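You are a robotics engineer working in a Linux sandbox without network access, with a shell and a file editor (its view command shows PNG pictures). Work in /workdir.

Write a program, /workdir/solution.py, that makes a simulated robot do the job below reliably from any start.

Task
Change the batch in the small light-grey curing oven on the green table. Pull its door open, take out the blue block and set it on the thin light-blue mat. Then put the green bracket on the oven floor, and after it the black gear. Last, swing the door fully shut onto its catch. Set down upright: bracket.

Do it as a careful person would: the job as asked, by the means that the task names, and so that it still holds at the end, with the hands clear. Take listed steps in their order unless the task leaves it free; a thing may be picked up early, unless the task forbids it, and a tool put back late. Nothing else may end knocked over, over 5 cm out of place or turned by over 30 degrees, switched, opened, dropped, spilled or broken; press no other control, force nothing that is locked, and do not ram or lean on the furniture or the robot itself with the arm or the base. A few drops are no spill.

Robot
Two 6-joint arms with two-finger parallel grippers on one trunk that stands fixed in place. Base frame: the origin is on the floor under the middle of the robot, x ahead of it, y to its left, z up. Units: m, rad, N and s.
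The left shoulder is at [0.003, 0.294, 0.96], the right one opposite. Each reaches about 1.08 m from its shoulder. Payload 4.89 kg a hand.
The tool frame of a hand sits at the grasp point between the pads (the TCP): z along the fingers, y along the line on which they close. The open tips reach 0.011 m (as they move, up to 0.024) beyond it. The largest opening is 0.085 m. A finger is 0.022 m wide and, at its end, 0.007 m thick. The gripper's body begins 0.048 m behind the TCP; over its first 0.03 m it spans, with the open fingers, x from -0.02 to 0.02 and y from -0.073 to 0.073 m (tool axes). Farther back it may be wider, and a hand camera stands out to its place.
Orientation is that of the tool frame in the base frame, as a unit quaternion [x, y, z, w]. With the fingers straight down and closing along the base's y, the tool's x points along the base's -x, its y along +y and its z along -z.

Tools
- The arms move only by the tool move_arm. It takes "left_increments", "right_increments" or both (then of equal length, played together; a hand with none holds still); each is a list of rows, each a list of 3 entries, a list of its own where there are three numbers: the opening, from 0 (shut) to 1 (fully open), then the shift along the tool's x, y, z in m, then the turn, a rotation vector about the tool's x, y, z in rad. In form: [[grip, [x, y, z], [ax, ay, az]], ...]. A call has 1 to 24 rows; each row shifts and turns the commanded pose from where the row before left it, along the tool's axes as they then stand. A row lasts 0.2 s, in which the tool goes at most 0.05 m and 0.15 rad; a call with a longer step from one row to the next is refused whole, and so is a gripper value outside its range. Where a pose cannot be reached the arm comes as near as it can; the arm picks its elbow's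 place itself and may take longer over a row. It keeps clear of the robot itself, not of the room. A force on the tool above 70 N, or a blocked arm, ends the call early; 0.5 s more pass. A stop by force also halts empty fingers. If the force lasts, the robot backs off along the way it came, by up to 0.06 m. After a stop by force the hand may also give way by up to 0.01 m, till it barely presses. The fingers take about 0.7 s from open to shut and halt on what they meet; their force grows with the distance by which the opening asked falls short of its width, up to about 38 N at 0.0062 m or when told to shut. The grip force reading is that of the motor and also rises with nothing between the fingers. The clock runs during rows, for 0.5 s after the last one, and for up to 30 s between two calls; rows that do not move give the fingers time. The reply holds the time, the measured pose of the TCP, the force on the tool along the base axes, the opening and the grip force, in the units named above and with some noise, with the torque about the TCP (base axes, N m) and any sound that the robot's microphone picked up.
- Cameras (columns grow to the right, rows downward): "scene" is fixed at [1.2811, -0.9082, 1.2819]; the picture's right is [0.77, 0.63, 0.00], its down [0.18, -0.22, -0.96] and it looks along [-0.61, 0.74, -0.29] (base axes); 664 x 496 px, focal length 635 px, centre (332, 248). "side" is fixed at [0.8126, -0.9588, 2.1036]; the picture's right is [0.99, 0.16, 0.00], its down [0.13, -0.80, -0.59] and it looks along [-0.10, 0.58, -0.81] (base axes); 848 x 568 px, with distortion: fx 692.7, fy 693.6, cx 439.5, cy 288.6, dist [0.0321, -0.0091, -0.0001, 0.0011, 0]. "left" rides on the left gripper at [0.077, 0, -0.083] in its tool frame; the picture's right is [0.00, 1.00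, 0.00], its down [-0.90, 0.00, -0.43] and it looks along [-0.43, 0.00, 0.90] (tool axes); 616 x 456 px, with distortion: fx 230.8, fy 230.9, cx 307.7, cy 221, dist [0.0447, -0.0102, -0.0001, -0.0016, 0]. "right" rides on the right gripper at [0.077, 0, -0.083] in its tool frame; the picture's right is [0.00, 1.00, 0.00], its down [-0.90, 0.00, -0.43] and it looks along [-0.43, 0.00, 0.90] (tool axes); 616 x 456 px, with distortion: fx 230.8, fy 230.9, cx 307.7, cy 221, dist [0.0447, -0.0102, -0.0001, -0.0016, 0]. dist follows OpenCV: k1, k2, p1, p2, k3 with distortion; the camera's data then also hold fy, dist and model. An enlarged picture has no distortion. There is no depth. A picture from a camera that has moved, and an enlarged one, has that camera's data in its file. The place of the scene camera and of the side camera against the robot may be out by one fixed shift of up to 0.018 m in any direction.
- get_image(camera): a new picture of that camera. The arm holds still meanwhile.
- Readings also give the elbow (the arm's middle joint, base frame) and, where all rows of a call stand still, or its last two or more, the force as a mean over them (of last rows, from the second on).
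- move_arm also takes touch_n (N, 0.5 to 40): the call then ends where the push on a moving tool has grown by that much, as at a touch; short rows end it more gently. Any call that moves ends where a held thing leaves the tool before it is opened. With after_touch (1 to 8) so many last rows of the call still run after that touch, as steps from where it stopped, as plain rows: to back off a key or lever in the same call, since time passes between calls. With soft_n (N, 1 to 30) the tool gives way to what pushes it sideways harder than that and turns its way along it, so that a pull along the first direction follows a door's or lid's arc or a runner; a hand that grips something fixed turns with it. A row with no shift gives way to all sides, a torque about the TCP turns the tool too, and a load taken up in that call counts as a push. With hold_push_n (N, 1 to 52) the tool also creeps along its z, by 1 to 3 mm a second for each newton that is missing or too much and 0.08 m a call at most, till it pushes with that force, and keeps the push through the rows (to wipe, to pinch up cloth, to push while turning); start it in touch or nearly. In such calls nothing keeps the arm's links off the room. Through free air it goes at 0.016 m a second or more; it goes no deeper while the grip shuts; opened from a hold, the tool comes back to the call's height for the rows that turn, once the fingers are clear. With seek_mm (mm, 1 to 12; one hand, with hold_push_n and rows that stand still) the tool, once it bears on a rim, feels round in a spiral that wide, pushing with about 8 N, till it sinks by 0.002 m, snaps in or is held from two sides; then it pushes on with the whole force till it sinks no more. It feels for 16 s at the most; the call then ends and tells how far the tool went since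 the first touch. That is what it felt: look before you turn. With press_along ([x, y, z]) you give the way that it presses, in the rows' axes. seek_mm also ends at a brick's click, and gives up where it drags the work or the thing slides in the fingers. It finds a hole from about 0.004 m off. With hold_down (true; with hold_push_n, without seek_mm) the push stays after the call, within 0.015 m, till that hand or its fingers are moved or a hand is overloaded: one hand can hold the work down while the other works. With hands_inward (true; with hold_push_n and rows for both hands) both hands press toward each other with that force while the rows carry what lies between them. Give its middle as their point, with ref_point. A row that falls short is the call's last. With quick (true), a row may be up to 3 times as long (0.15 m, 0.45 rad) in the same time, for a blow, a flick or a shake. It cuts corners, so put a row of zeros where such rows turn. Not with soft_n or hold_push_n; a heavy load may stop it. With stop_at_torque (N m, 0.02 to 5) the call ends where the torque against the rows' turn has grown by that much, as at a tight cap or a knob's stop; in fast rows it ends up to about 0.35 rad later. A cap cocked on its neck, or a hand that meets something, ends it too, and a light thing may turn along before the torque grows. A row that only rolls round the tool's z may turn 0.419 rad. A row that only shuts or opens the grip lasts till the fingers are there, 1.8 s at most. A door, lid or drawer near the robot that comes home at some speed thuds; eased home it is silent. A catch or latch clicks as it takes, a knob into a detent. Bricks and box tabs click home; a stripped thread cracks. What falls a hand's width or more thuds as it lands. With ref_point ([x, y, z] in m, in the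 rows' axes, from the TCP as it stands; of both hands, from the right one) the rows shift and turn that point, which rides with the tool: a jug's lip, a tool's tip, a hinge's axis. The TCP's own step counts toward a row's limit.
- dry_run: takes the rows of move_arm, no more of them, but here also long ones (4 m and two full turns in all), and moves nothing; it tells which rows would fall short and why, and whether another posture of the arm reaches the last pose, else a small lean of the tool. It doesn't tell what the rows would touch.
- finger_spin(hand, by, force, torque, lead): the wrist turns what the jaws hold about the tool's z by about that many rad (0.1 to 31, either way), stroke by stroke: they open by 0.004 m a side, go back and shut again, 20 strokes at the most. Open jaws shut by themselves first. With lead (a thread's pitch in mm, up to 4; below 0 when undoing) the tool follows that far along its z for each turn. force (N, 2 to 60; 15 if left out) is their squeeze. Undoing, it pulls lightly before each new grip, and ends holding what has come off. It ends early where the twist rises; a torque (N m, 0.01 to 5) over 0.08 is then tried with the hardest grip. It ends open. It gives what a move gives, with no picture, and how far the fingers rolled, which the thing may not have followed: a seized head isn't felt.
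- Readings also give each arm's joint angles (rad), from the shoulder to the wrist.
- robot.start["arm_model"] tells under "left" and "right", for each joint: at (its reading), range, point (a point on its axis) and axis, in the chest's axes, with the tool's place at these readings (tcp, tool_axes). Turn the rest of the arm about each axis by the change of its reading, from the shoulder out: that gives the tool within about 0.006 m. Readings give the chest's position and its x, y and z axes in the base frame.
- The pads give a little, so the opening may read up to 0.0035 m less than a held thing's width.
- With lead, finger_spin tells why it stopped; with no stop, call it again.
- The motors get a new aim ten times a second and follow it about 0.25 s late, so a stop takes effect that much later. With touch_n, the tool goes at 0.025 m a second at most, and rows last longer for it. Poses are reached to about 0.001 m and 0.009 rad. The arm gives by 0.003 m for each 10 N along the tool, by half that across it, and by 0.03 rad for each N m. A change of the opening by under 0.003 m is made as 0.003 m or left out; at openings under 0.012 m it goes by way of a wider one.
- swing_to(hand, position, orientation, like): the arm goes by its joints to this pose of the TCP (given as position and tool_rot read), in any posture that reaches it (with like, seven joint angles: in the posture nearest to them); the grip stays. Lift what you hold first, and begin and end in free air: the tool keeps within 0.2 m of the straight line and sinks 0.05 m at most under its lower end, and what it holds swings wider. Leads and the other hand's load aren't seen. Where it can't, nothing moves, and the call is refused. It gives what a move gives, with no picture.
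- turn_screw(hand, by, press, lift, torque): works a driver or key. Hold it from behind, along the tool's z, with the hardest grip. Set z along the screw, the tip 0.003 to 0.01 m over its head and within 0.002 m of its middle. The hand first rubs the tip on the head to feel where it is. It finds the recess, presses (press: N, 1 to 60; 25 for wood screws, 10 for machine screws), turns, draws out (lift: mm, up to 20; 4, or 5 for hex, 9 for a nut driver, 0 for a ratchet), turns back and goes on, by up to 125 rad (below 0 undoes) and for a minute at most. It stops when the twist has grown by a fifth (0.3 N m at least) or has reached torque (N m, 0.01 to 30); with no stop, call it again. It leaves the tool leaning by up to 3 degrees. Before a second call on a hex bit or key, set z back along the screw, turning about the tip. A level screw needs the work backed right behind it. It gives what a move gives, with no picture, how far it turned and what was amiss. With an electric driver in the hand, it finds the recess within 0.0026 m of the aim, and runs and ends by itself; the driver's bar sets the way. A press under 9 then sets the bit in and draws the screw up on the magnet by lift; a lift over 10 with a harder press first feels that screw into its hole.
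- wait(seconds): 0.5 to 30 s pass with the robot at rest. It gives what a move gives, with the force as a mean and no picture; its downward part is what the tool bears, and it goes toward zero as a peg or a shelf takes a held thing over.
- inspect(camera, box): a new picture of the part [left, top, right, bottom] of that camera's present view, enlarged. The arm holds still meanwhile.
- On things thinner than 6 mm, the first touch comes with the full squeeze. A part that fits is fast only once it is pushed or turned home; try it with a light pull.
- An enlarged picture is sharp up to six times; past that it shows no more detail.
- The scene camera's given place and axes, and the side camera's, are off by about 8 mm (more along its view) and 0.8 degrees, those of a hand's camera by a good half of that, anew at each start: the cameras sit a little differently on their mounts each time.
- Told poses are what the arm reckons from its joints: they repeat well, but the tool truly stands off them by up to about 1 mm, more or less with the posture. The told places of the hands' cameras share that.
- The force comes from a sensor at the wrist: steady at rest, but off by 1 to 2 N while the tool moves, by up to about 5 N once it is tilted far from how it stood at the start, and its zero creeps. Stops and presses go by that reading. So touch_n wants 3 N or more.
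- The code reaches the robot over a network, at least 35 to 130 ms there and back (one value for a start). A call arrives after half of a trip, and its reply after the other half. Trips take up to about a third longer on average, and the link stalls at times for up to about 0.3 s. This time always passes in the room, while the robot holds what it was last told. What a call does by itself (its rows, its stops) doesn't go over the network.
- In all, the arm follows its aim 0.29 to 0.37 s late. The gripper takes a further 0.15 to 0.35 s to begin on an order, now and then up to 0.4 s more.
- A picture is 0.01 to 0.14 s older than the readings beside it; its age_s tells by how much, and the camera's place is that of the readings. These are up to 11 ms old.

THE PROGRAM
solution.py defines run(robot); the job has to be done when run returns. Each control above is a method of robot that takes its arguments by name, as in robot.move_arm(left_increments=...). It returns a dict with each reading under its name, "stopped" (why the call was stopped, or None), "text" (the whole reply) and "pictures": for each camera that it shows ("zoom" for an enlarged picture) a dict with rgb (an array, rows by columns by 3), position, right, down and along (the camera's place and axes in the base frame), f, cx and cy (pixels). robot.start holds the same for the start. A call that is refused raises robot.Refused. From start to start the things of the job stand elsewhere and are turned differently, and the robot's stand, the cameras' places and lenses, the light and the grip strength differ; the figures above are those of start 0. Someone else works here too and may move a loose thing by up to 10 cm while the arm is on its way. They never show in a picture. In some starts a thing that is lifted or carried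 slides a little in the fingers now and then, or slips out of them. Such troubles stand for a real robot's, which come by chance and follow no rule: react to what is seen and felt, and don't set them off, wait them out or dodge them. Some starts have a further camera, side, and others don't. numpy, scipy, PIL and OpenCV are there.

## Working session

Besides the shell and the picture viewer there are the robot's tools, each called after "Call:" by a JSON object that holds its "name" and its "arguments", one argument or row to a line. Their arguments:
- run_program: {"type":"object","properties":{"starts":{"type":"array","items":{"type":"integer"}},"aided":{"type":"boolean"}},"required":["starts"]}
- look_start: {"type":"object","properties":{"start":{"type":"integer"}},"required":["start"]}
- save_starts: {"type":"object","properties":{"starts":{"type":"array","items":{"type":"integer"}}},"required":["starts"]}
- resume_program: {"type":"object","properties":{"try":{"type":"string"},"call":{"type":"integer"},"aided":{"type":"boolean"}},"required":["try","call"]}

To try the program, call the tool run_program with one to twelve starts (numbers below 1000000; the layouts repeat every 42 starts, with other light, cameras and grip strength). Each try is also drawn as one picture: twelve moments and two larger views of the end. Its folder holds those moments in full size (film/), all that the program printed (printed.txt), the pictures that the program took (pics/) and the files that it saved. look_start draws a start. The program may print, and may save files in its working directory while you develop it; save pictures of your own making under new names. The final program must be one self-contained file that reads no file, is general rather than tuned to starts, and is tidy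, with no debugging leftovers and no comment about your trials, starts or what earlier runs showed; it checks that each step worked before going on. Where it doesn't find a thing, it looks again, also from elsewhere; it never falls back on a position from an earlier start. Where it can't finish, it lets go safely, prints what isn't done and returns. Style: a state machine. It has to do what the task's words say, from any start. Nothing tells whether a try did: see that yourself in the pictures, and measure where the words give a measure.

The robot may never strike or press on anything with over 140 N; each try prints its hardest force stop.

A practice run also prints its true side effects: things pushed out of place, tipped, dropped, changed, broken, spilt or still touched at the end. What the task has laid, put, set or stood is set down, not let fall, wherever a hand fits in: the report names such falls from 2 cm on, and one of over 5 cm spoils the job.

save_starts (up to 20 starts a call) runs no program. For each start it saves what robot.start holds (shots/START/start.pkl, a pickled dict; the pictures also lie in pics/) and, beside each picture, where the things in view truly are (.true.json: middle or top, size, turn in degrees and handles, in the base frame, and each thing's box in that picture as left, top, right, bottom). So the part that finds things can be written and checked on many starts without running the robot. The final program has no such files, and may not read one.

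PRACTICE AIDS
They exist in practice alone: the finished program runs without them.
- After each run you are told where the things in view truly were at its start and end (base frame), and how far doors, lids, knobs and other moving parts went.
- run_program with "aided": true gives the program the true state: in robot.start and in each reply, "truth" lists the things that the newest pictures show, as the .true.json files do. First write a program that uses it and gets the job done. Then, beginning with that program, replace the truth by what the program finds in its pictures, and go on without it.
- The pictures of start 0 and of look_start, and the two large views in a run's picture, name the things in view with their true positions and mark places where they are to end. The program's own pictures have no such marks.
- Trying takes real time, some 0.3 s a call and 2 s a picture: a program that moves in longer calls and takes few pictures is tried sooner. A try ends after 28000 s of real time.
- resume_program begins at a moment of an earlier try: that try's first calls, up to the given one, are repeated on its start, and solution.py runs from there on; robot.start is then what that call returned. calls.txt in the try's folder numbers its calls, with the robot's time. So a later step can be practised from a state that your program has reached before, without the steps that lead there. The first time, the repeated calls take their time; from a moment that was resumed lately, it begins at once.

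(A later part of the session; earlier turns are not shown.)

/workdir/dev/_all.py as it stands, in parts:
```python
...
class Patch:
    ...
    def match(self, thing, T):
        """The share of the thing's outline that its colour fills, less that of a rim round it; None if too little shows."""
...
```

View /workdir/dev/m1.png

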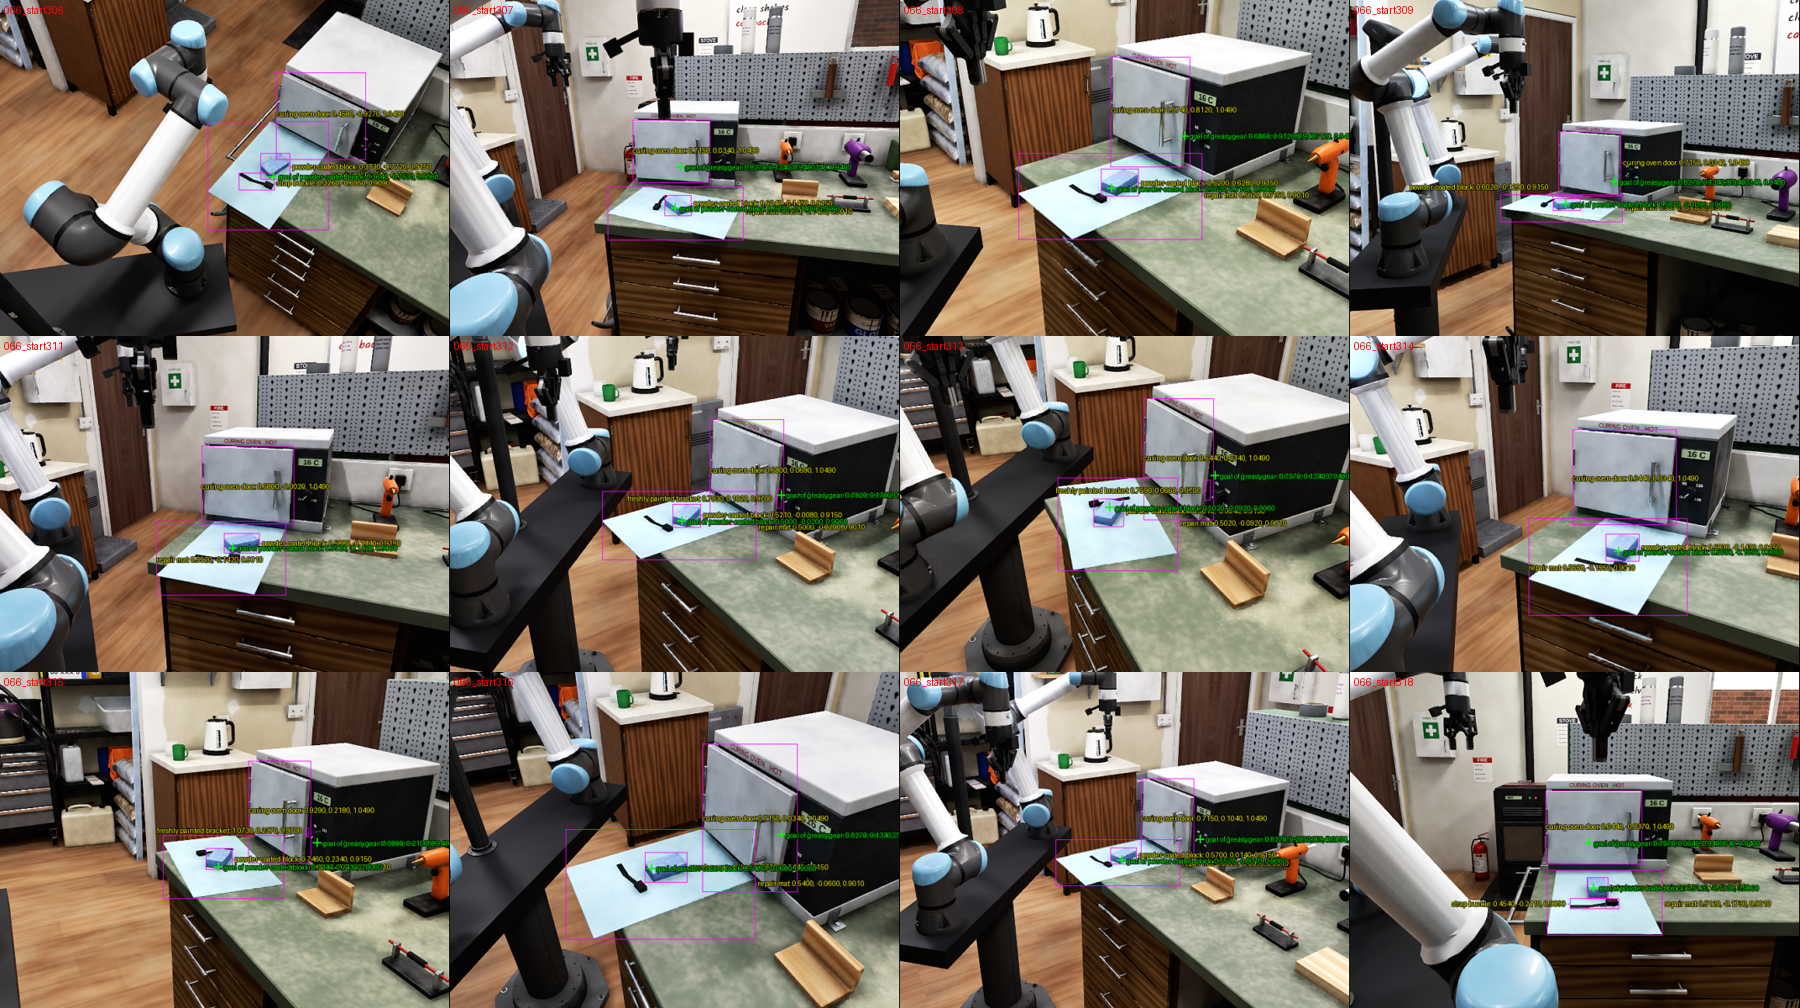

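Call:
{"name": "run_program", "arguments": {
  "starts": [319,320,321,322,323,324,325,326,327,328,329,330]
}}

```text
start 319: the program ran to its end; ended at 461 s after 281 calls; force stops 0; side effects: none; picture: runs/067_start319/film.png
truly, at the start (base frame, m): curing oven door middle [0.786, 0.034, 1.049], turned to 0.0 degrees (shut 0.0, open 105.0); repair mat middle [0.65, -0.099, 0.901], turned 135.0 degrees; freshly painted bracket middle [0.876, -0.367, 0.93], turned -57.0 degrees; greasy gear middle [0.732, -0.307, 0.92], turned 159.0 degrees; strap buckle middle [0.591, -0.136, 0.909], turned 143.0 degrees
truly, at the end (base frame, m): curing oven door middle [0.786, 0.034, 1.049], turned to 0.0 degrees (shut 0.0, open 105.0); powder-coated block middle [0.669, -0.086, 0.915], turned -120.0 degrees; repair mat middle [0.65, -0.099, 0.901], turned 135.0 degrees; freshly painted bracket middle [0.83, 0.135, 0.97], turned 0.0 degrees; greasy gear middle [0.885, 0.052, 0.96], turned 125.0 degrees
truly, parts that move: curing oven door turns from 0 (shut) to 105 (open) degrees: 0 at the start, 0 to 102.6 on the way, 0 at the end; curing oven dial turns from 0 (shut) to 270 (open) degrees: -0 at the start, -0 to -0 on the way, -0 at the end; glue gun switch turns from 0 (shut) to 50 (open) degrees: -0 at the start, -0 to -0 on the way, -0 at the end; glue gun trigger slides from 0 (shut) to 3 (open) mm: -0 at the start, -0 to -0 on the way, -0 at the end; assembly table left top drawer slides from 0 (shut) to 383 (open) mm: 0 at the start, 0 to 0 on the way, 0 at the end; glue stick slides from 0 (shut) to 45 (open) mm: 0 at the start, 0 to 0 on the way, 0 at the end; assembly table left second drawer slides from 0 (shut) to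 383 (open) mm: 0 at the start, 0 to 0 on the way, 0 at the end; assembly table left third drawer slides from 0 (shut) to 383 (open) mm: 0 at the start, 0 to 0 on the way, 0 at the end
Trouble: stopped in row 10 (right hand): the held thing left the tool; the commanded pose is now the measured one
Done: the block is on the mat, the bracket and the gear are in the oven, and its door is shut.

start 320: the program ran to its end; ended at 450 s after 270 calls; force stops 0; side effects: none; picture: runs/067_start320/film.png
truly, at the start (base frame, m): curing oven door middle [0.929, 0.218, 1.049], turned to 0.0 degrees (shut 0.0, open 105.0); repair mat middle [0.738, 0.218, 0.901], turned -4.0 degrees; freshly painted bracket middle [0.625, -0.052, 0.93], turned -83.0 degrees; greasy gear middle [0.643, -0.154, 0.92], turned -15.0 degrees; strap buckle middle [0.758, 0.286, 0.909], turned 4.0 degrees
truly, at the end (base frame, m): curing oven door middle [0.929, 0.218, 1.049], turned to 0.0 degrees (shut 0.0, open 105.0); powder-coated block middle [0.737, 0.216, 0.915], turned 45.0 degrees; repair mat middle [0.738, 0.218, 0.901], turned -4.0 degrees; freshly painted bracket middle [1.033, 0.262, 0.97], turned -45.0 degrees; floor of the curing oven top [1.08, 0.21, 0.94], turned -90.0 degrees; greasy gear middle [0.995, 0.187, 0.96], turned 30.0 degrees
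truly, parts that move: curing oven door turns from 0 (shut) to 105 (open) degrees: 0 at the start, 0 to 102.4 on the way, 0 at the end; curing oven dial turns from 0 (shut) to 270 (open) degrees: -0 at the start, -0 to -0 on the way, -0 at the end; assembly table left top drawer slides from 0 (shut) to 383 (open) mm: 0 at the start, 0 to 0 on the way, 0 at the end; glue gun switch turns from 0 (shut) to 50 (open) degrees: -0 at the start, -0 to -0 on the way, -0 at the end; glue gun trigger slides from 0 (shut) to 3 (open) mm: -0 at the start, -0 to -0 on the way, -0 at the end; assembly table left second drawer slides from 0 (shut) to 383 (open) mm: 0 at the start, 0 to 0 on the way, 0 at the end; assembly table left third drawer slides from 0 (shut) to 383 (open) mm: 0 at the start, 0 to 0 on the way, 0 at the end
Done: the block is on the mat, the bracket and the gear are in the oven, and its door is shut.

start 321: the program ran to its end; ended at 472 s after 293 calls; force stops 0; side effects: none; picture: runs/067_start321/film.png
truly, at the start (base frame, m): curing oven door middle [0.644, 0.034, 1.049], turned to 0.0 degrees (shut 0.0, open 105.0); powder-coated block middle [0.764, 0.225, 0.952], turned -41.0 degrees; repair mat middle [0.516, -0.116, 0.901], turned 41.0 degrees; freshly painted bracket middle [0.798, -0.46, 0.93], turned -44.0 degrees; floor of the curing oven top [0.757, 0.134, 0.94], turned -45.0 degrees; greasy gear middle [0.809, -0.349, 0.92], turned -90.0 degrees; strap buckle middle [0.483, -0.054, 0.909], turned 49.0 degrees; curing oven dial middle [0.785, -0.106, 1.03], turned to -0.0 degrees (shut 0.0, open 270.0)
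truly, at the end (base frame, m): curing oven door middle [0.644, 0.034, 1.049], turned to 0.0 degrees (shut 0.0, open 105.0); powder-coated block middle [0.523, -0.117, 0.915], turned 60.0 degrees; repair mat middle [0.516, -0.116, 0.901], turned 41.0 degrees; freshly painted bracket middle [0.689, 0.139, 0.97], turned 1.0 degrees; greasy gear middle [0.728, 0.072, 0.96], turned -89.0 degrees
truly, parts that move: curing oven door turns from 0 (shut) to 105 (open) degrees: 0 at the start, 0 to 103.2 on the way, 0 at the end; curing oven dial turns from 0 (shut) to 270 (open) degrees: -0 at the start, -0 to -0 on the way, -0 at the end; glue gun switch turns from 0 (shut) to 50 (open) degrees: -0 at the start, -0 to -0 on the way, -0 at the end; glue gun trigger slides from 0 (shut) to 3 (open) mm: -0 at the start, -0 to -0 on the way, -0 at the end; glue stick slides from 0 (shut) to 45 (open) mm: 0 at the start, 0 to 0 on the way, 0 at the end; assembly table left top drawer slides from 0 (shut) to 383 (open) mm: 0 at the start, 0 to 0 on the way, 0 at the end; assembly table left second drawer slides from 0 (shut) to 383 (open) mm: 0 at the start, 0 to 0 on the way, 0 at the end; assembly table left third drawer slides from 0 (shut) to 383 (open) mm: 0 at the start, 0 to 0 on the way, 0 at the end
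Trouble: stopped in row 5 (right hand): the held thing left the tool; the commanded pose is now the measured one
Done: the block is on the mat, the bracket and the gear are in the oven, and its door is shut.

start 322: the program ran to its end; ended at 560 s after 311 calls; force stops 0; side effects: none; picture: runs/067_start322/film.png
truly, at the start (base frame, m): curing oven door middle [0.929, 0.418, 1.049], turned to 0.0 degrees (shut 0.0, open 105.0); powder-coated block middle [1.023, 0.472, 0.952], turned -108.0 degrees; repair mat middle [0.74, 0.491, 0.901], turned 90.0 degrees; freshly painted bracket middle [0.713, -0.05, 0.93], turned 69.0 degrees; greasy gear middle [0.678, 0.239, 0.92], turned 76.0 degrees; strap buckle middle [0.672, 0.506, 0.909], turned 98.0 degrees
truly, at the end (base frame, m): curing oven door middle [0.929, 0.418, 1.049], turned to 0.0 degrees (shut 0.0, open 105.0); powder-coated block middle [0.761, 0.486, 0.915], turned -150.0 degrees; repair mat middle [0.74, 0.491, 0.901], turned 90.0 degrees; freshly painted bracket middle [1.055, 0.461, 0.97], turned 120.0 degrees; greasy gear middle [1.015, 0.386, 0.96], turned 60.0 degrees
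truly, parts that move: curing oven door turns from 0 (shut) to 105 (open) degrees: 0 at the start, 0 to 102.4 on the way, 0 at the end; curing oven dial turns from 0 (shut) to 270 (open) degrees: -0 at the start, -0 to -0 on the way, -0 at the end; glue gun switch turns from 0 (shut) to 50 (open) degrees: -0 at the start, -0 to -0 on the way, -0 at the end; glue gun trigger slides from 0 (shut) to 3 (open) mm: -0 at the start, -0 to -0 on the way, -0 at the end; glue stick slides from 0 (shut) to 45 (open) mm: 0 at the start, 0 to 0 on the way, 0 at the end; assembly table left top drawer slides from 0 (shut) to 383 (open) mm: 0 at the start, 0 to 0 on the way, 0 at the end; assembly table left second drawer slides from 0 (shut) to 383 (open) mm: 0 at the start, 0 to 0 on the way, 0 at the end; assembly table left third drawer slides from 0 (shut) to 383 (open) mm: 0 at the start, 0 to 0 on the way, 0 at the end
Trouble: stopped in row 10 (left hand): the held thing left the tool; the commanded pose is now the measured one
Done: the block is on the mat, the bracket and the gear are in the oven, and its door is shut.

start 323: the program ran to its end; ended at 426 s after 236 calls; force stops 0; side effects: none; picture: runs/067_start323/film.png
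truly, at the start (base frame, m): curing oven door middle [0.786, 0.034, 1.049], turned to 0.0 degrees (shut 0.0, open 105.0); powder-coated block middle [0.886, 0.228, 0.952], turned -69.0 degrees; repair mat middle [0.66, -0.157, 0.901], turned -141.0 degrees; freshly painted bracket middle [1.058, -0.535, 0.93], turned 104.0 degrees; floor of the curing oven top [0.898, 0.134, 0.94], turned -45.0 degrees; greasy gear middle [0.926, -0.373, 0.92], turned 165.0 degrees; strap buckle middle [0.692, -0.22, 0.909], turned -133.0 degrees
truly, at the end (base frame, m): curing oven door middle [0.786, 0.034, 1.049], turned to 0.0 degrees (shut 0.0, open 105.0); powder-coated block middle [0.657, -0.152, 0.915], turned -151.0 degrees; repair mat middle [0.66, -0.157, 0.901], turned -141.0 degrees; freshly painted bracket middle [0.875, 0.145, 0.97], turned 150.0 degrees; floor of the curing oven top [0.898, 0.134, 0.94], turned -45.0 degrees; greasy gear middle [0.887, 0.053, 0.96], turned 120.0 degrees
truly, parts that move: curing oven door turns from 0 (shut) to 105 (open) degrees: 0 at the start, 0 to 102.3 on the way, 0 at the end; curing oven dial turns from 0 (shut) to 270 (open) degrees: -0 at the start, -0 to -0 on the way, -0 at the end; glue gun switch turns from 0 (shut) to 50 (open) degrees: -0 at the start, -0 to -0 on the way, -0 at the end; glue gun trigger slides from 0 (shut) to 3 (open) mm: -0 at the start, -0 to -0 on the way, -0 at the end; assembly table left top drawer slides from 0 (shut) to 383 (open) mm: 0 at the start, 0 to 0 on the way, 0 at the end; glue stick slides from 0 (shut) to 45 (open) mm: 0 at the start, 0 to 0 on the way, 0 at the end; assembly table left second drawer slides from 0 (shut) to 383 (open) mm: 0 at the start, 0 to 0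 on the way, 0 at the end; assembly table left third drawer slides from 0 (shut) to 383 (open) mm: 0 at the start, 0 to 0 on the way, 0 at the end
Done: the block is on the mat, the bracket and the gear are in the oven, and its door is shut.

start 324: the program ran to its end; ended at 487 s after 290 calls; force stops 0; side effects: none; picture: runs/067_start324/film.png
truly, at the start (base frame, m): curing oven door middle [0.786, 0.034, 1.049], turned to 0.0 degrees (shut 0.0, open 105.0); repair mat middle [0.592, -0.041, 0.901], turned 135.0 degrees; freshly painted bracket middle [0.864, -0.364, 0.93], turned -97.0 degrees; greasy gear middle [0.812, -0.27, 0.92], turned -127.0 degrees; strap buckle middle [0.533, -0.078, 0.909], turned 143.0 degrees
truly, at the end (base frame, m): curing oven door middle [0.786, 0.034, 1.049], turned to 0.0 degrees (shut 0.0, open 105.0); powder-coated block middle [0.614, -0.032, 0.915], turned 90.0 degrees; repair mat middle [0.592, -0.041, 0.901], turned 135.0 degrees; freshly painted bracket middle [0.829, 0.136, 0.97], turned 0.0 degrees; floor of the curing oven top [0.898, 0.134, 0.94], turned -45.0 degrees; greasy gear middle [0.886, 0.052, 0.96], turned -111.0 degrees
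truly, parts that move: curing oven door turns from 0 (shut) to 105 (open) degrees: 0 at the start, 0 to 102.4 on the way, 0 at the end; curing oven dial turns from 0 (shut) to 270 (open) degrees: -0 at the start, -0 to -0 on the way, -0 at the end; assembly table left top drawer slides from 0 (shut) to 383 (open) mm: 0 at the start, 0 to 0 on the way, 0 at the end; assembly table left second drawer slides from 0 (shut) to 383 (open) mm: 0 at the start, 0 to 0 on the way, 0 at the end; glue gun trigger slides from 0 (shut) to 3 (open) mm: -0 at the start, -0 to -0 on the way, -0 at the end; assembly table left third drawer slides from 0 (shut) to 383 (open) mm: 0 at the start, 0 to 0 on the way, 0 at the end; glue gun switch turns from 0 (shut) to 50 (open) degrees: -0 at the start, -0 to -0 on the way, -0 at the end
Trouble: stopped in row 1 (right hand): the held thing left the tool; the commanded pose is now the measured one
Done: the block is on the mat, the bracket and the gear are in the oven, and its door is shut.

start 325: the program ran to its end; ended at 548 s after 296 calls; force stops 0; side effects: none; picture: runs/067_start325/film.png
truly, at the start (base frame, m): curing oven door middle [0.644, 0.034, 1.049], turned to 0.0 degrees (shut 0.0, open 105.0); powder-coated block middle [0.817, 0.122, 0.952], turned 45.0 degrees; repair mat middle [0.515, -0.095, 0.901], turned 40.0 degrees; freshly painted bracket middle [0.741, -0.366, 0.93], turned 17.0 degrees; greasy gear middle [0.894, -0.151, 0.92], turned -71.0 degrees; strap buckle middle [0.483, -0.032, 0.909], turned 48.0 degrees
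truly, at the end (base frame, m): curing oven door middle [0.644, 0.034, 1.049], turned to 0.0 degrees (shut 0.0, open 105.0); powder-coated block middle [0.534, -0.115, 0.915], turned 31.0 degrees; repair mat middle [0.515, -0.095, 0.901], turned 40.0 degrees; freshly painted bracket middle [0.687, 0.137, 0.97], turned 0.0 degrees; floor of the curing oven top [0.757, 0.134, 0.94], turned -45.0 degrees; greasy gear middle [0.731, 0.038, 0.96], turned -19.0 degrees
truly, parts that move: curing oven door turns from 0 (shut) to 105 (open) degrees: 0 at the start, 0 to 100.8 on the way, 0 at the end; curing oven dial turns from 0 (shut) to 270 (open) degrees: -0 at the start, -0 to -0 on the way, -0 at the end; glue gun switch turns from 0 (shut) to 50 (open) degrees: -0 at the start, -0 to -0 on the way, -0 at the end; glue stick slides from 0 (shut) to 45 (open) mm: 0 at the start, 0 to 0 on the way, 0 at the end; assembly table left top drawer slides from 0 (shut) to 383 (open) mm: 0 at the start, 0 to 0 on the way, 0 at the end; assembly table left second drawer slides from 0 (shut) to 383 (open) mm: 0 at the start, 0 to 0 on the way, 0 at the end; glue gun trigger slides from 0 (shut) to 3 (open) mm: -0 at the start, -0 to -0 on the way, -0 at the end; assembly table left third drawer slides from 0 (shut) to 383 (open) mm: 0 at the start, 0 to 0 on the way, 0 at the end
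Trouble: stopped in row 4 (right hand): the held thing left the tool; the commanded pose is now the measured one
Trouble: neither arm can take the gear
Trouble: stopped in row 16 (right hand): the held thing left the tool; the commanded pose is now the measured one
Trouble: stopped in row 7 (right hand): the held thing left the tool; the commanded pose is now the measured one
Done: the block is on the mat, the bracket and the gear are in the oven, and its door is shut.

start 326: the program ran to its end; ended at 509 s after 294 calls; force stops 0; side effects: none; picture: runs/067_start326/film.png
truly, at the start (base frame, m): curing oven door middle [0.879, 0.568, 1.049], turned to 0.0 degrees (shut 0.0, open 105.0); powder-coated block middle [0.984, 0.531, 0.952], turned 117.0 degrees; repair mat middle [0.669, 0.586, 0.901], turned -3.0 degrees; freshly painted bracket middle [0.624, 0.072, 0.93], turned 89.0 degrees; greasy gear middle [0.727, 0.067, 0.92], turned 177.0 degrees; strap buckle middle [0.688, 0.654, 0.909], turned 5.0 degrees
truly, at the end (base frame, m): curing oven door middle [0.879, 0.568, 1.049], turned to 0.0 degrees (shut 0.0, open 105.0); powder-coated block middle [0.668, 0.575, 0.915], turned 61.0 degrees; repair mat middle [0.669, 0.586, 0.901], turned -3.0 degrees; freshly painted bracket middle [1.008, 0.611, 0.97], turned 119.0 degrees; floor of the curing oven top [1.03, 0.56, 0.94], turned -90.0 degrees; greasy gear middle [0.965, 0.511, 0.96], turned -105.0 degrees
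truly, parts that move: curing oven door turns from 0 (shut) to 105 (open) degrees: 0 at the start, 0 to 102.4 on the way, 0 at the end; curing oven dial turns from 0 (shut) to 270 (open) degrees: -0 at the start, -0 to -0 on the way, -0 at the end; glue gun switch turns from 0 (shut) to 50 (open) degrees: -0 at the start, -0 to -0 on the way, -0 at the end; glue gun trigger slides from 0 (shut) to 3 (open) mm: -0 at the start, -0 to -0 on the way, -0 at the end; glue stick slides from 0 (shut) to 45 (open) mm: 0 at the start, 0 to 0 on the way, 0 at the end; assembly table left top drawer slides from 0 (shut) to 383 (open) mm: 0 at the start, 0 to 0 on the way, 0 at the end; heat gun switch turns from 0 (shut) to 50 (open) degrees: -0 at the start, -0 to -0 on the way, -0 at the end; assembly table left second drawer slides from 0 (shut) to 383 (open) mm: 0 at the start, 0 to 0 on the way, 0 at the end
Trouble: stopped in row 13 (left hand): the held thing left the tool; the commanded pose is now the measured one
Done: the block is on the mat, the bracket and the gear are in the oven, and its door is shut.

start 327: the program ran to its end; ended at 432 s after 253 calls; force stops 0; side effects: none; picture: runs/067_start327/film.png
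truly, at the start (base frame, m): curing oven door middle [0.644, 0.034, 1.049], turned to 0.0 degrees (shut 0.0, open 105.0); powder-coated block middle [0.838, 0.19, 0.952], turned 129.0 degrees; repair mat middle [0.502, -0.144, 0.901], turned -135.0 degrees; freshly painted bracket middle [0.743, -0.302, 0.93], turned 60.0 degrees; greasy gear middle [0.755, -0.419, 0.92], turned -104.0 degrees; strap buckle middle [0.54, -0.204, 0.909], turned -127.0 degrees; curing oven dial middle [0.785, -0.106, 1.03], turned to -0.0 degrees (shut 0.0, open 270.0)
truly, at the end (base frame, m): curing oven door middle [0.644, 0.034, 1.049], turned to 0.0 degrees (shut 0.0, open 105.0); powder-coated block middle [0.487, -0.13, 0.915], turned 61.0 degrees; repair mat middle [0.502, -0.144, 0.901], turned -135.0 degrees; freshly painted bracket middle [0.759, 0.066, 0.97], turned 90.0 degrees; floor of the curing oven top [0.757, 0.134, 0.94], turned -45.0 degrees; greasy gear middle [0.675, 0.125, 0.96], turned -89.0 degrees
truly, parts that move: curing oven door turns from 0 (shut) to 105 (open) degrees: 0 at the start, 0 to 102.2 on the way, 0 at the end; curing oven dial turns from 0 (shut) to 270 (open) degrees: -0 at the start, -0 to -0 on the way, -0 at the end; glue gun switch turns from 0 (shut) to 50 (open) degrees: -0 at the start, -0 to -0 on the way, -0 at the end; glue gun trigger slides from 0 (shut) to 3 (open) mm: -0 at the start, -0 to -0 on the way, -0 at the end; glue stick slides from 0 (shut) to 45 (open) mm: 0 at the start, 0 to 0 on the way, 0 at the end; assembly table left top drawer slides from 0 (shut) to 383 (open) mm: 0 at the start, 0 to 0 on the way, 0 at the end; assembly table left second drawer slides from 0 (shut) to 383 (open) mm: 0 at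 the start, 0 to 0 on the way, 0 at the end; assembly table left third drawer slides from 0 (shut) to 383 (open) mm: 0 at the start, 0 to 0 on the way, 0 at the end
Done: the block is on the mat, the bracket and the gear are in the oven, and its door is shut.

start 328: the program ran to its end; ended at 438 s after 250 calls; force stops 0; side effects: none; picture: runs/067_start328/film.png
truly, at the start (base frame, m): curing oven door middle [0.679, -0.432, 1.049], turned to 0.0 degrees (shut 0.0, open 105.0); powder-coated block middle [0.836, -0.472, 0.952], turned 116.0 degrees; repair mat middle [0.49, -0.388, 0.901], turned 90.0 degrees; freshly painted bracket middle [0.424, -0.568, 0.93], turned 156.0 degrees; greasy gear middle [0.402, -0.845, 0.92], turned 120.0 degrees; curing oven dial middle [0.68, -0.63, 1.03], turned to -0.0 degrees (shut 0.0, open 270.0); strap buckle middle [0.422, -0.373, 0.909], turned 98.0 degrees; wooden box corner middle [0.62, -0.773, 0.935], turned -90.0 degrees; assembly table left top drawer middle [0.56, -0.58, 0.786], slid to 0.0 (shut 0.0, open 0.383)
truly, at the end (base frame, m): curing oven door middle [0.679, -0.432, 1.049], turned to 0.0 degrees (shut 0.0, open 105.0); powder-coated block middle [0.512, -0.396, 0.915], turned 164.0 degrees; repair mat middle [0.49, -0.388, 0.901], turned 90.0 degrees; freshly painted bracket middle [0.827, -0.419, 0.97], turned 105.0 degrees; floor of the curing oven top [0.83, -0.44, 0.94], turned -90.0 degrees; greasy gear middle [0.743, -0.467, 0.96], turned -164.0 degrees; strap buckle middle [0.422, -0.373, 0.909], turned 98.0 degrees; curing oven dial middle [0.68, -0.63, 1.03], turned to -0.0 degrees (shut 0.0, open 270.0)
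truly, parts that move: curing oven door turns from 0 (shut) to 105 (open) degrees: 0 at the start, 0 to 101.9 on the way, 0 at the end; curing oven dial turns from 0 (shut) to 270 (open) degrees: -0 at the start, -0 to -0 on the way, -0 at the end; assembly table left top drawer slides from 0 (shut) to 383 (open) mm: 0 at the start, 0 to 0 on the way, 0 at the end; glue gun switch turns from 0 (shut) to 50 (open) degrees: -0 at the start, -0 to -0 on the way, -0 at the end; glue gun trigger slides from 0 (shut) to 3 (open) mm: -0 at the start, -0 to -0 on the way, -0 at the end; glue stick slides from 0 (shut) to 45 (open) mm: 0 at the start, 0 to 0 on the way, 0 at the end; heat gun switch turns from 0 (shut) to 50 (open) degrees: -0 at the start, -0 to -0 on the way, -0 at the end; assembly table left second drawer slides from 0 (shut) to 383 (open) mm: 0 at the start, 0 to 0 on the way, 0 at the end
Done: the block is on the mat, the bracket and the gear are in the oven, and its door is shut.

start 329: the program ran to its end; ended at 532 s after 307 calls; force stops 0; side effects: none; picture: runs/067_start329/film.png
truly, at the start (base frame, m): curing oven door middle [0.929, 0.318, 1.049], turned to 0.0 degrees (shut 0.0, open 105.0); repair mat middle [0.751, 0.343, 0.901], turned -15.0 degrees; freshly painted bracket middle [0.683, 0.077, 0.93], turned -9.0 degrees; floor of the curing oven top [1.08, 0.31, 0.94], turned -90.0 degrees; greasy gear middle [0.653, -0.052, 0.92], turned 66.0 degrees
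truly, at the end (base frame, m): curing oven door middle [0.929, 0.318, 1.049], turned to 0.0 degrees (shut 0.0, open 105.0); powder-coated block middle [0.747, 0.335, 0.915], turned -134.0 degrees; repair mat middle [0.751, 0.343, 0.901], turned -15.0 degrees; freshly painted bracket middle [1.077, 0.333, 0.97], turned 105.0 degrees; floor of the curing oven top [1.08, 0.31, 0.94], turned -90.0 degrees; greasy gear middle [0.995, 0.311, 0.96], turned 81.0 degrees
truly, parts that move: curing oven door turns from 0 (shut) to 105 (open) degrees: 0 at the start, 0 to 102 on the way, 0 at the end; curing oven dial turns from 0 (shut) to 270 (open) degrees: -0 at the start, -0 to -0 on the way, -0 at the end; glue gun switch turns from 0 (shut) to 50 (open) degrees: -0 at the start, -0 to -0 on the way, -0 at the end; glue gun trigger slides from 0 (shut) to 3 (open) mm: -0 at the start, -0 to -0 on the way, -0 at the end; assembly table left top drawer slides from 0 (shut) to 383 (open) mm: 0 at the start, 0 to 0 on the way, 0 at the end; glue stick slides from 0 (shut) to 45 (open) mm: 0 at the start, 0 to 0 on the way, 0 at the end; assembly table left second drawer slides from 0 (shut) to 383 (open) mm: 0 at the start, 0 to 0 on the way, 0 at the end; assembly table left third drawer slides from 0 (shut) to 383 (open) mm: 0 at the start, 0 to 0 on the way, 0 at the end
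Done: the block is on the mat, the bracket and the gear are in the oven, and its door is shut.

start 330: the program ran to its end; ended at 447 s after 253 calls; force stops 0; side effects: none; picture: runs/067_start330/film.png
truly, at the start (base frame, m): curing oven door middle [0.574, 0.882, 1.049], turned to 0.0 degrees (shut 0.0, open 105.0); repair mat middle [0.468, 0.727, 0.901], turned -157.0 degrees; freshly painted bracket middle [0.71, 0.469, 0.93], turned -179.0 degrees; greasy gear middle [0.704, 0.691, 0.92], turned 9.0 degrees; strap buckle middle [0.481, 0.658, 0.909], turned -149.0 degrees; curing oven dial middle [0.714, 0.742, 1.03], turned to -0.0 degrees (shut 0.0, open 270.0)
truly, at the end (base frame, m): curing oven door middle [0.574, 0.882, 1.049], turned to 0.0 degrees (shut 0.0, open 105.0); powder-coated block middle [0.449, 0.746, 0.915], turned -104.0 degrees; repair mat middle [0.468, 0.727, 0.901], turned -157.0 degrees; freshly painted bracket middle [0.664, 0.996, 0.97], turned 150.0 degrees; floor of the curing oven top [0.686, 0.983, 0.94], turned -45.0 degrees; greasy gear middle [0.657, 0.918, 0.96], turned 20.0 degrees
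truly, parts that move: curing oven door turns from 0 (shut) to 105 (open) degrees: 0 at the start, 0 to 102.1 on the way, 0 at the end; curing oven dial turns from 0 (shut) to 270 (open) degrees: -0 at the start, -0 to -0 on the way, -0 at the end; glue gun switch turns from 0 (shut) to 50 (open) degrees: -0 at the start, -0 to -0 on the way, -0 at the end; glue gun trigger slides from 0 (shut) to 3 (open) mm: -0 at the start, -0 to -0 on the way, -0 at the end; glue stick slides from 0 (shut) to 45 (open) mm: 0 at the start, 0 to 0 on the way, 0 at the end; heat gun switch turns from 0 (shut) to 50 (open) degrees: -0 at the start, -0 to -0 on the way, -0 at the end; assembly table left top drawer slides from 0 (shut) to 383 (open) mm: 0 at the start, 0 to 0 on the way, 0 at the end; assembly table left second drawer slides from 0 (shut) to 383 (open) mm: 0 at the start, 0 to 0 on the way, 0 at the end
Done: the block is on the mat, the bracket and the gear are in the oven, and its door is shut.
```

```bash
cd /workdir; python3 - <<'E'
import glob,re
from PIL import Image, ImageDraw
d='067_start325'
fs=sorted(glob.glob(f'/workdir/runs/{d}/pics/*.png'),key=lambda f:int(re.match(r'\d+',f.split('/')[-1]).group()))
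print(len(fs))
fs=fs[-54:-6]
W=Image.new('RGB',(8*240,6*178))
for k,f in enumerate(fs):
    im=Image.open(f).convert('RGB').crop((108,40,508,336)).resize((240,178)).point(lambda v:255*(v/255)**0.7);ImageDraw.Draw(im).text((4,4),f.split('/')[-1],fill='red');W.paste(im,(240*(k%8),178*(k//8)))
W.save('/workdir/dev/m1.png')
E
```

```text
78
```

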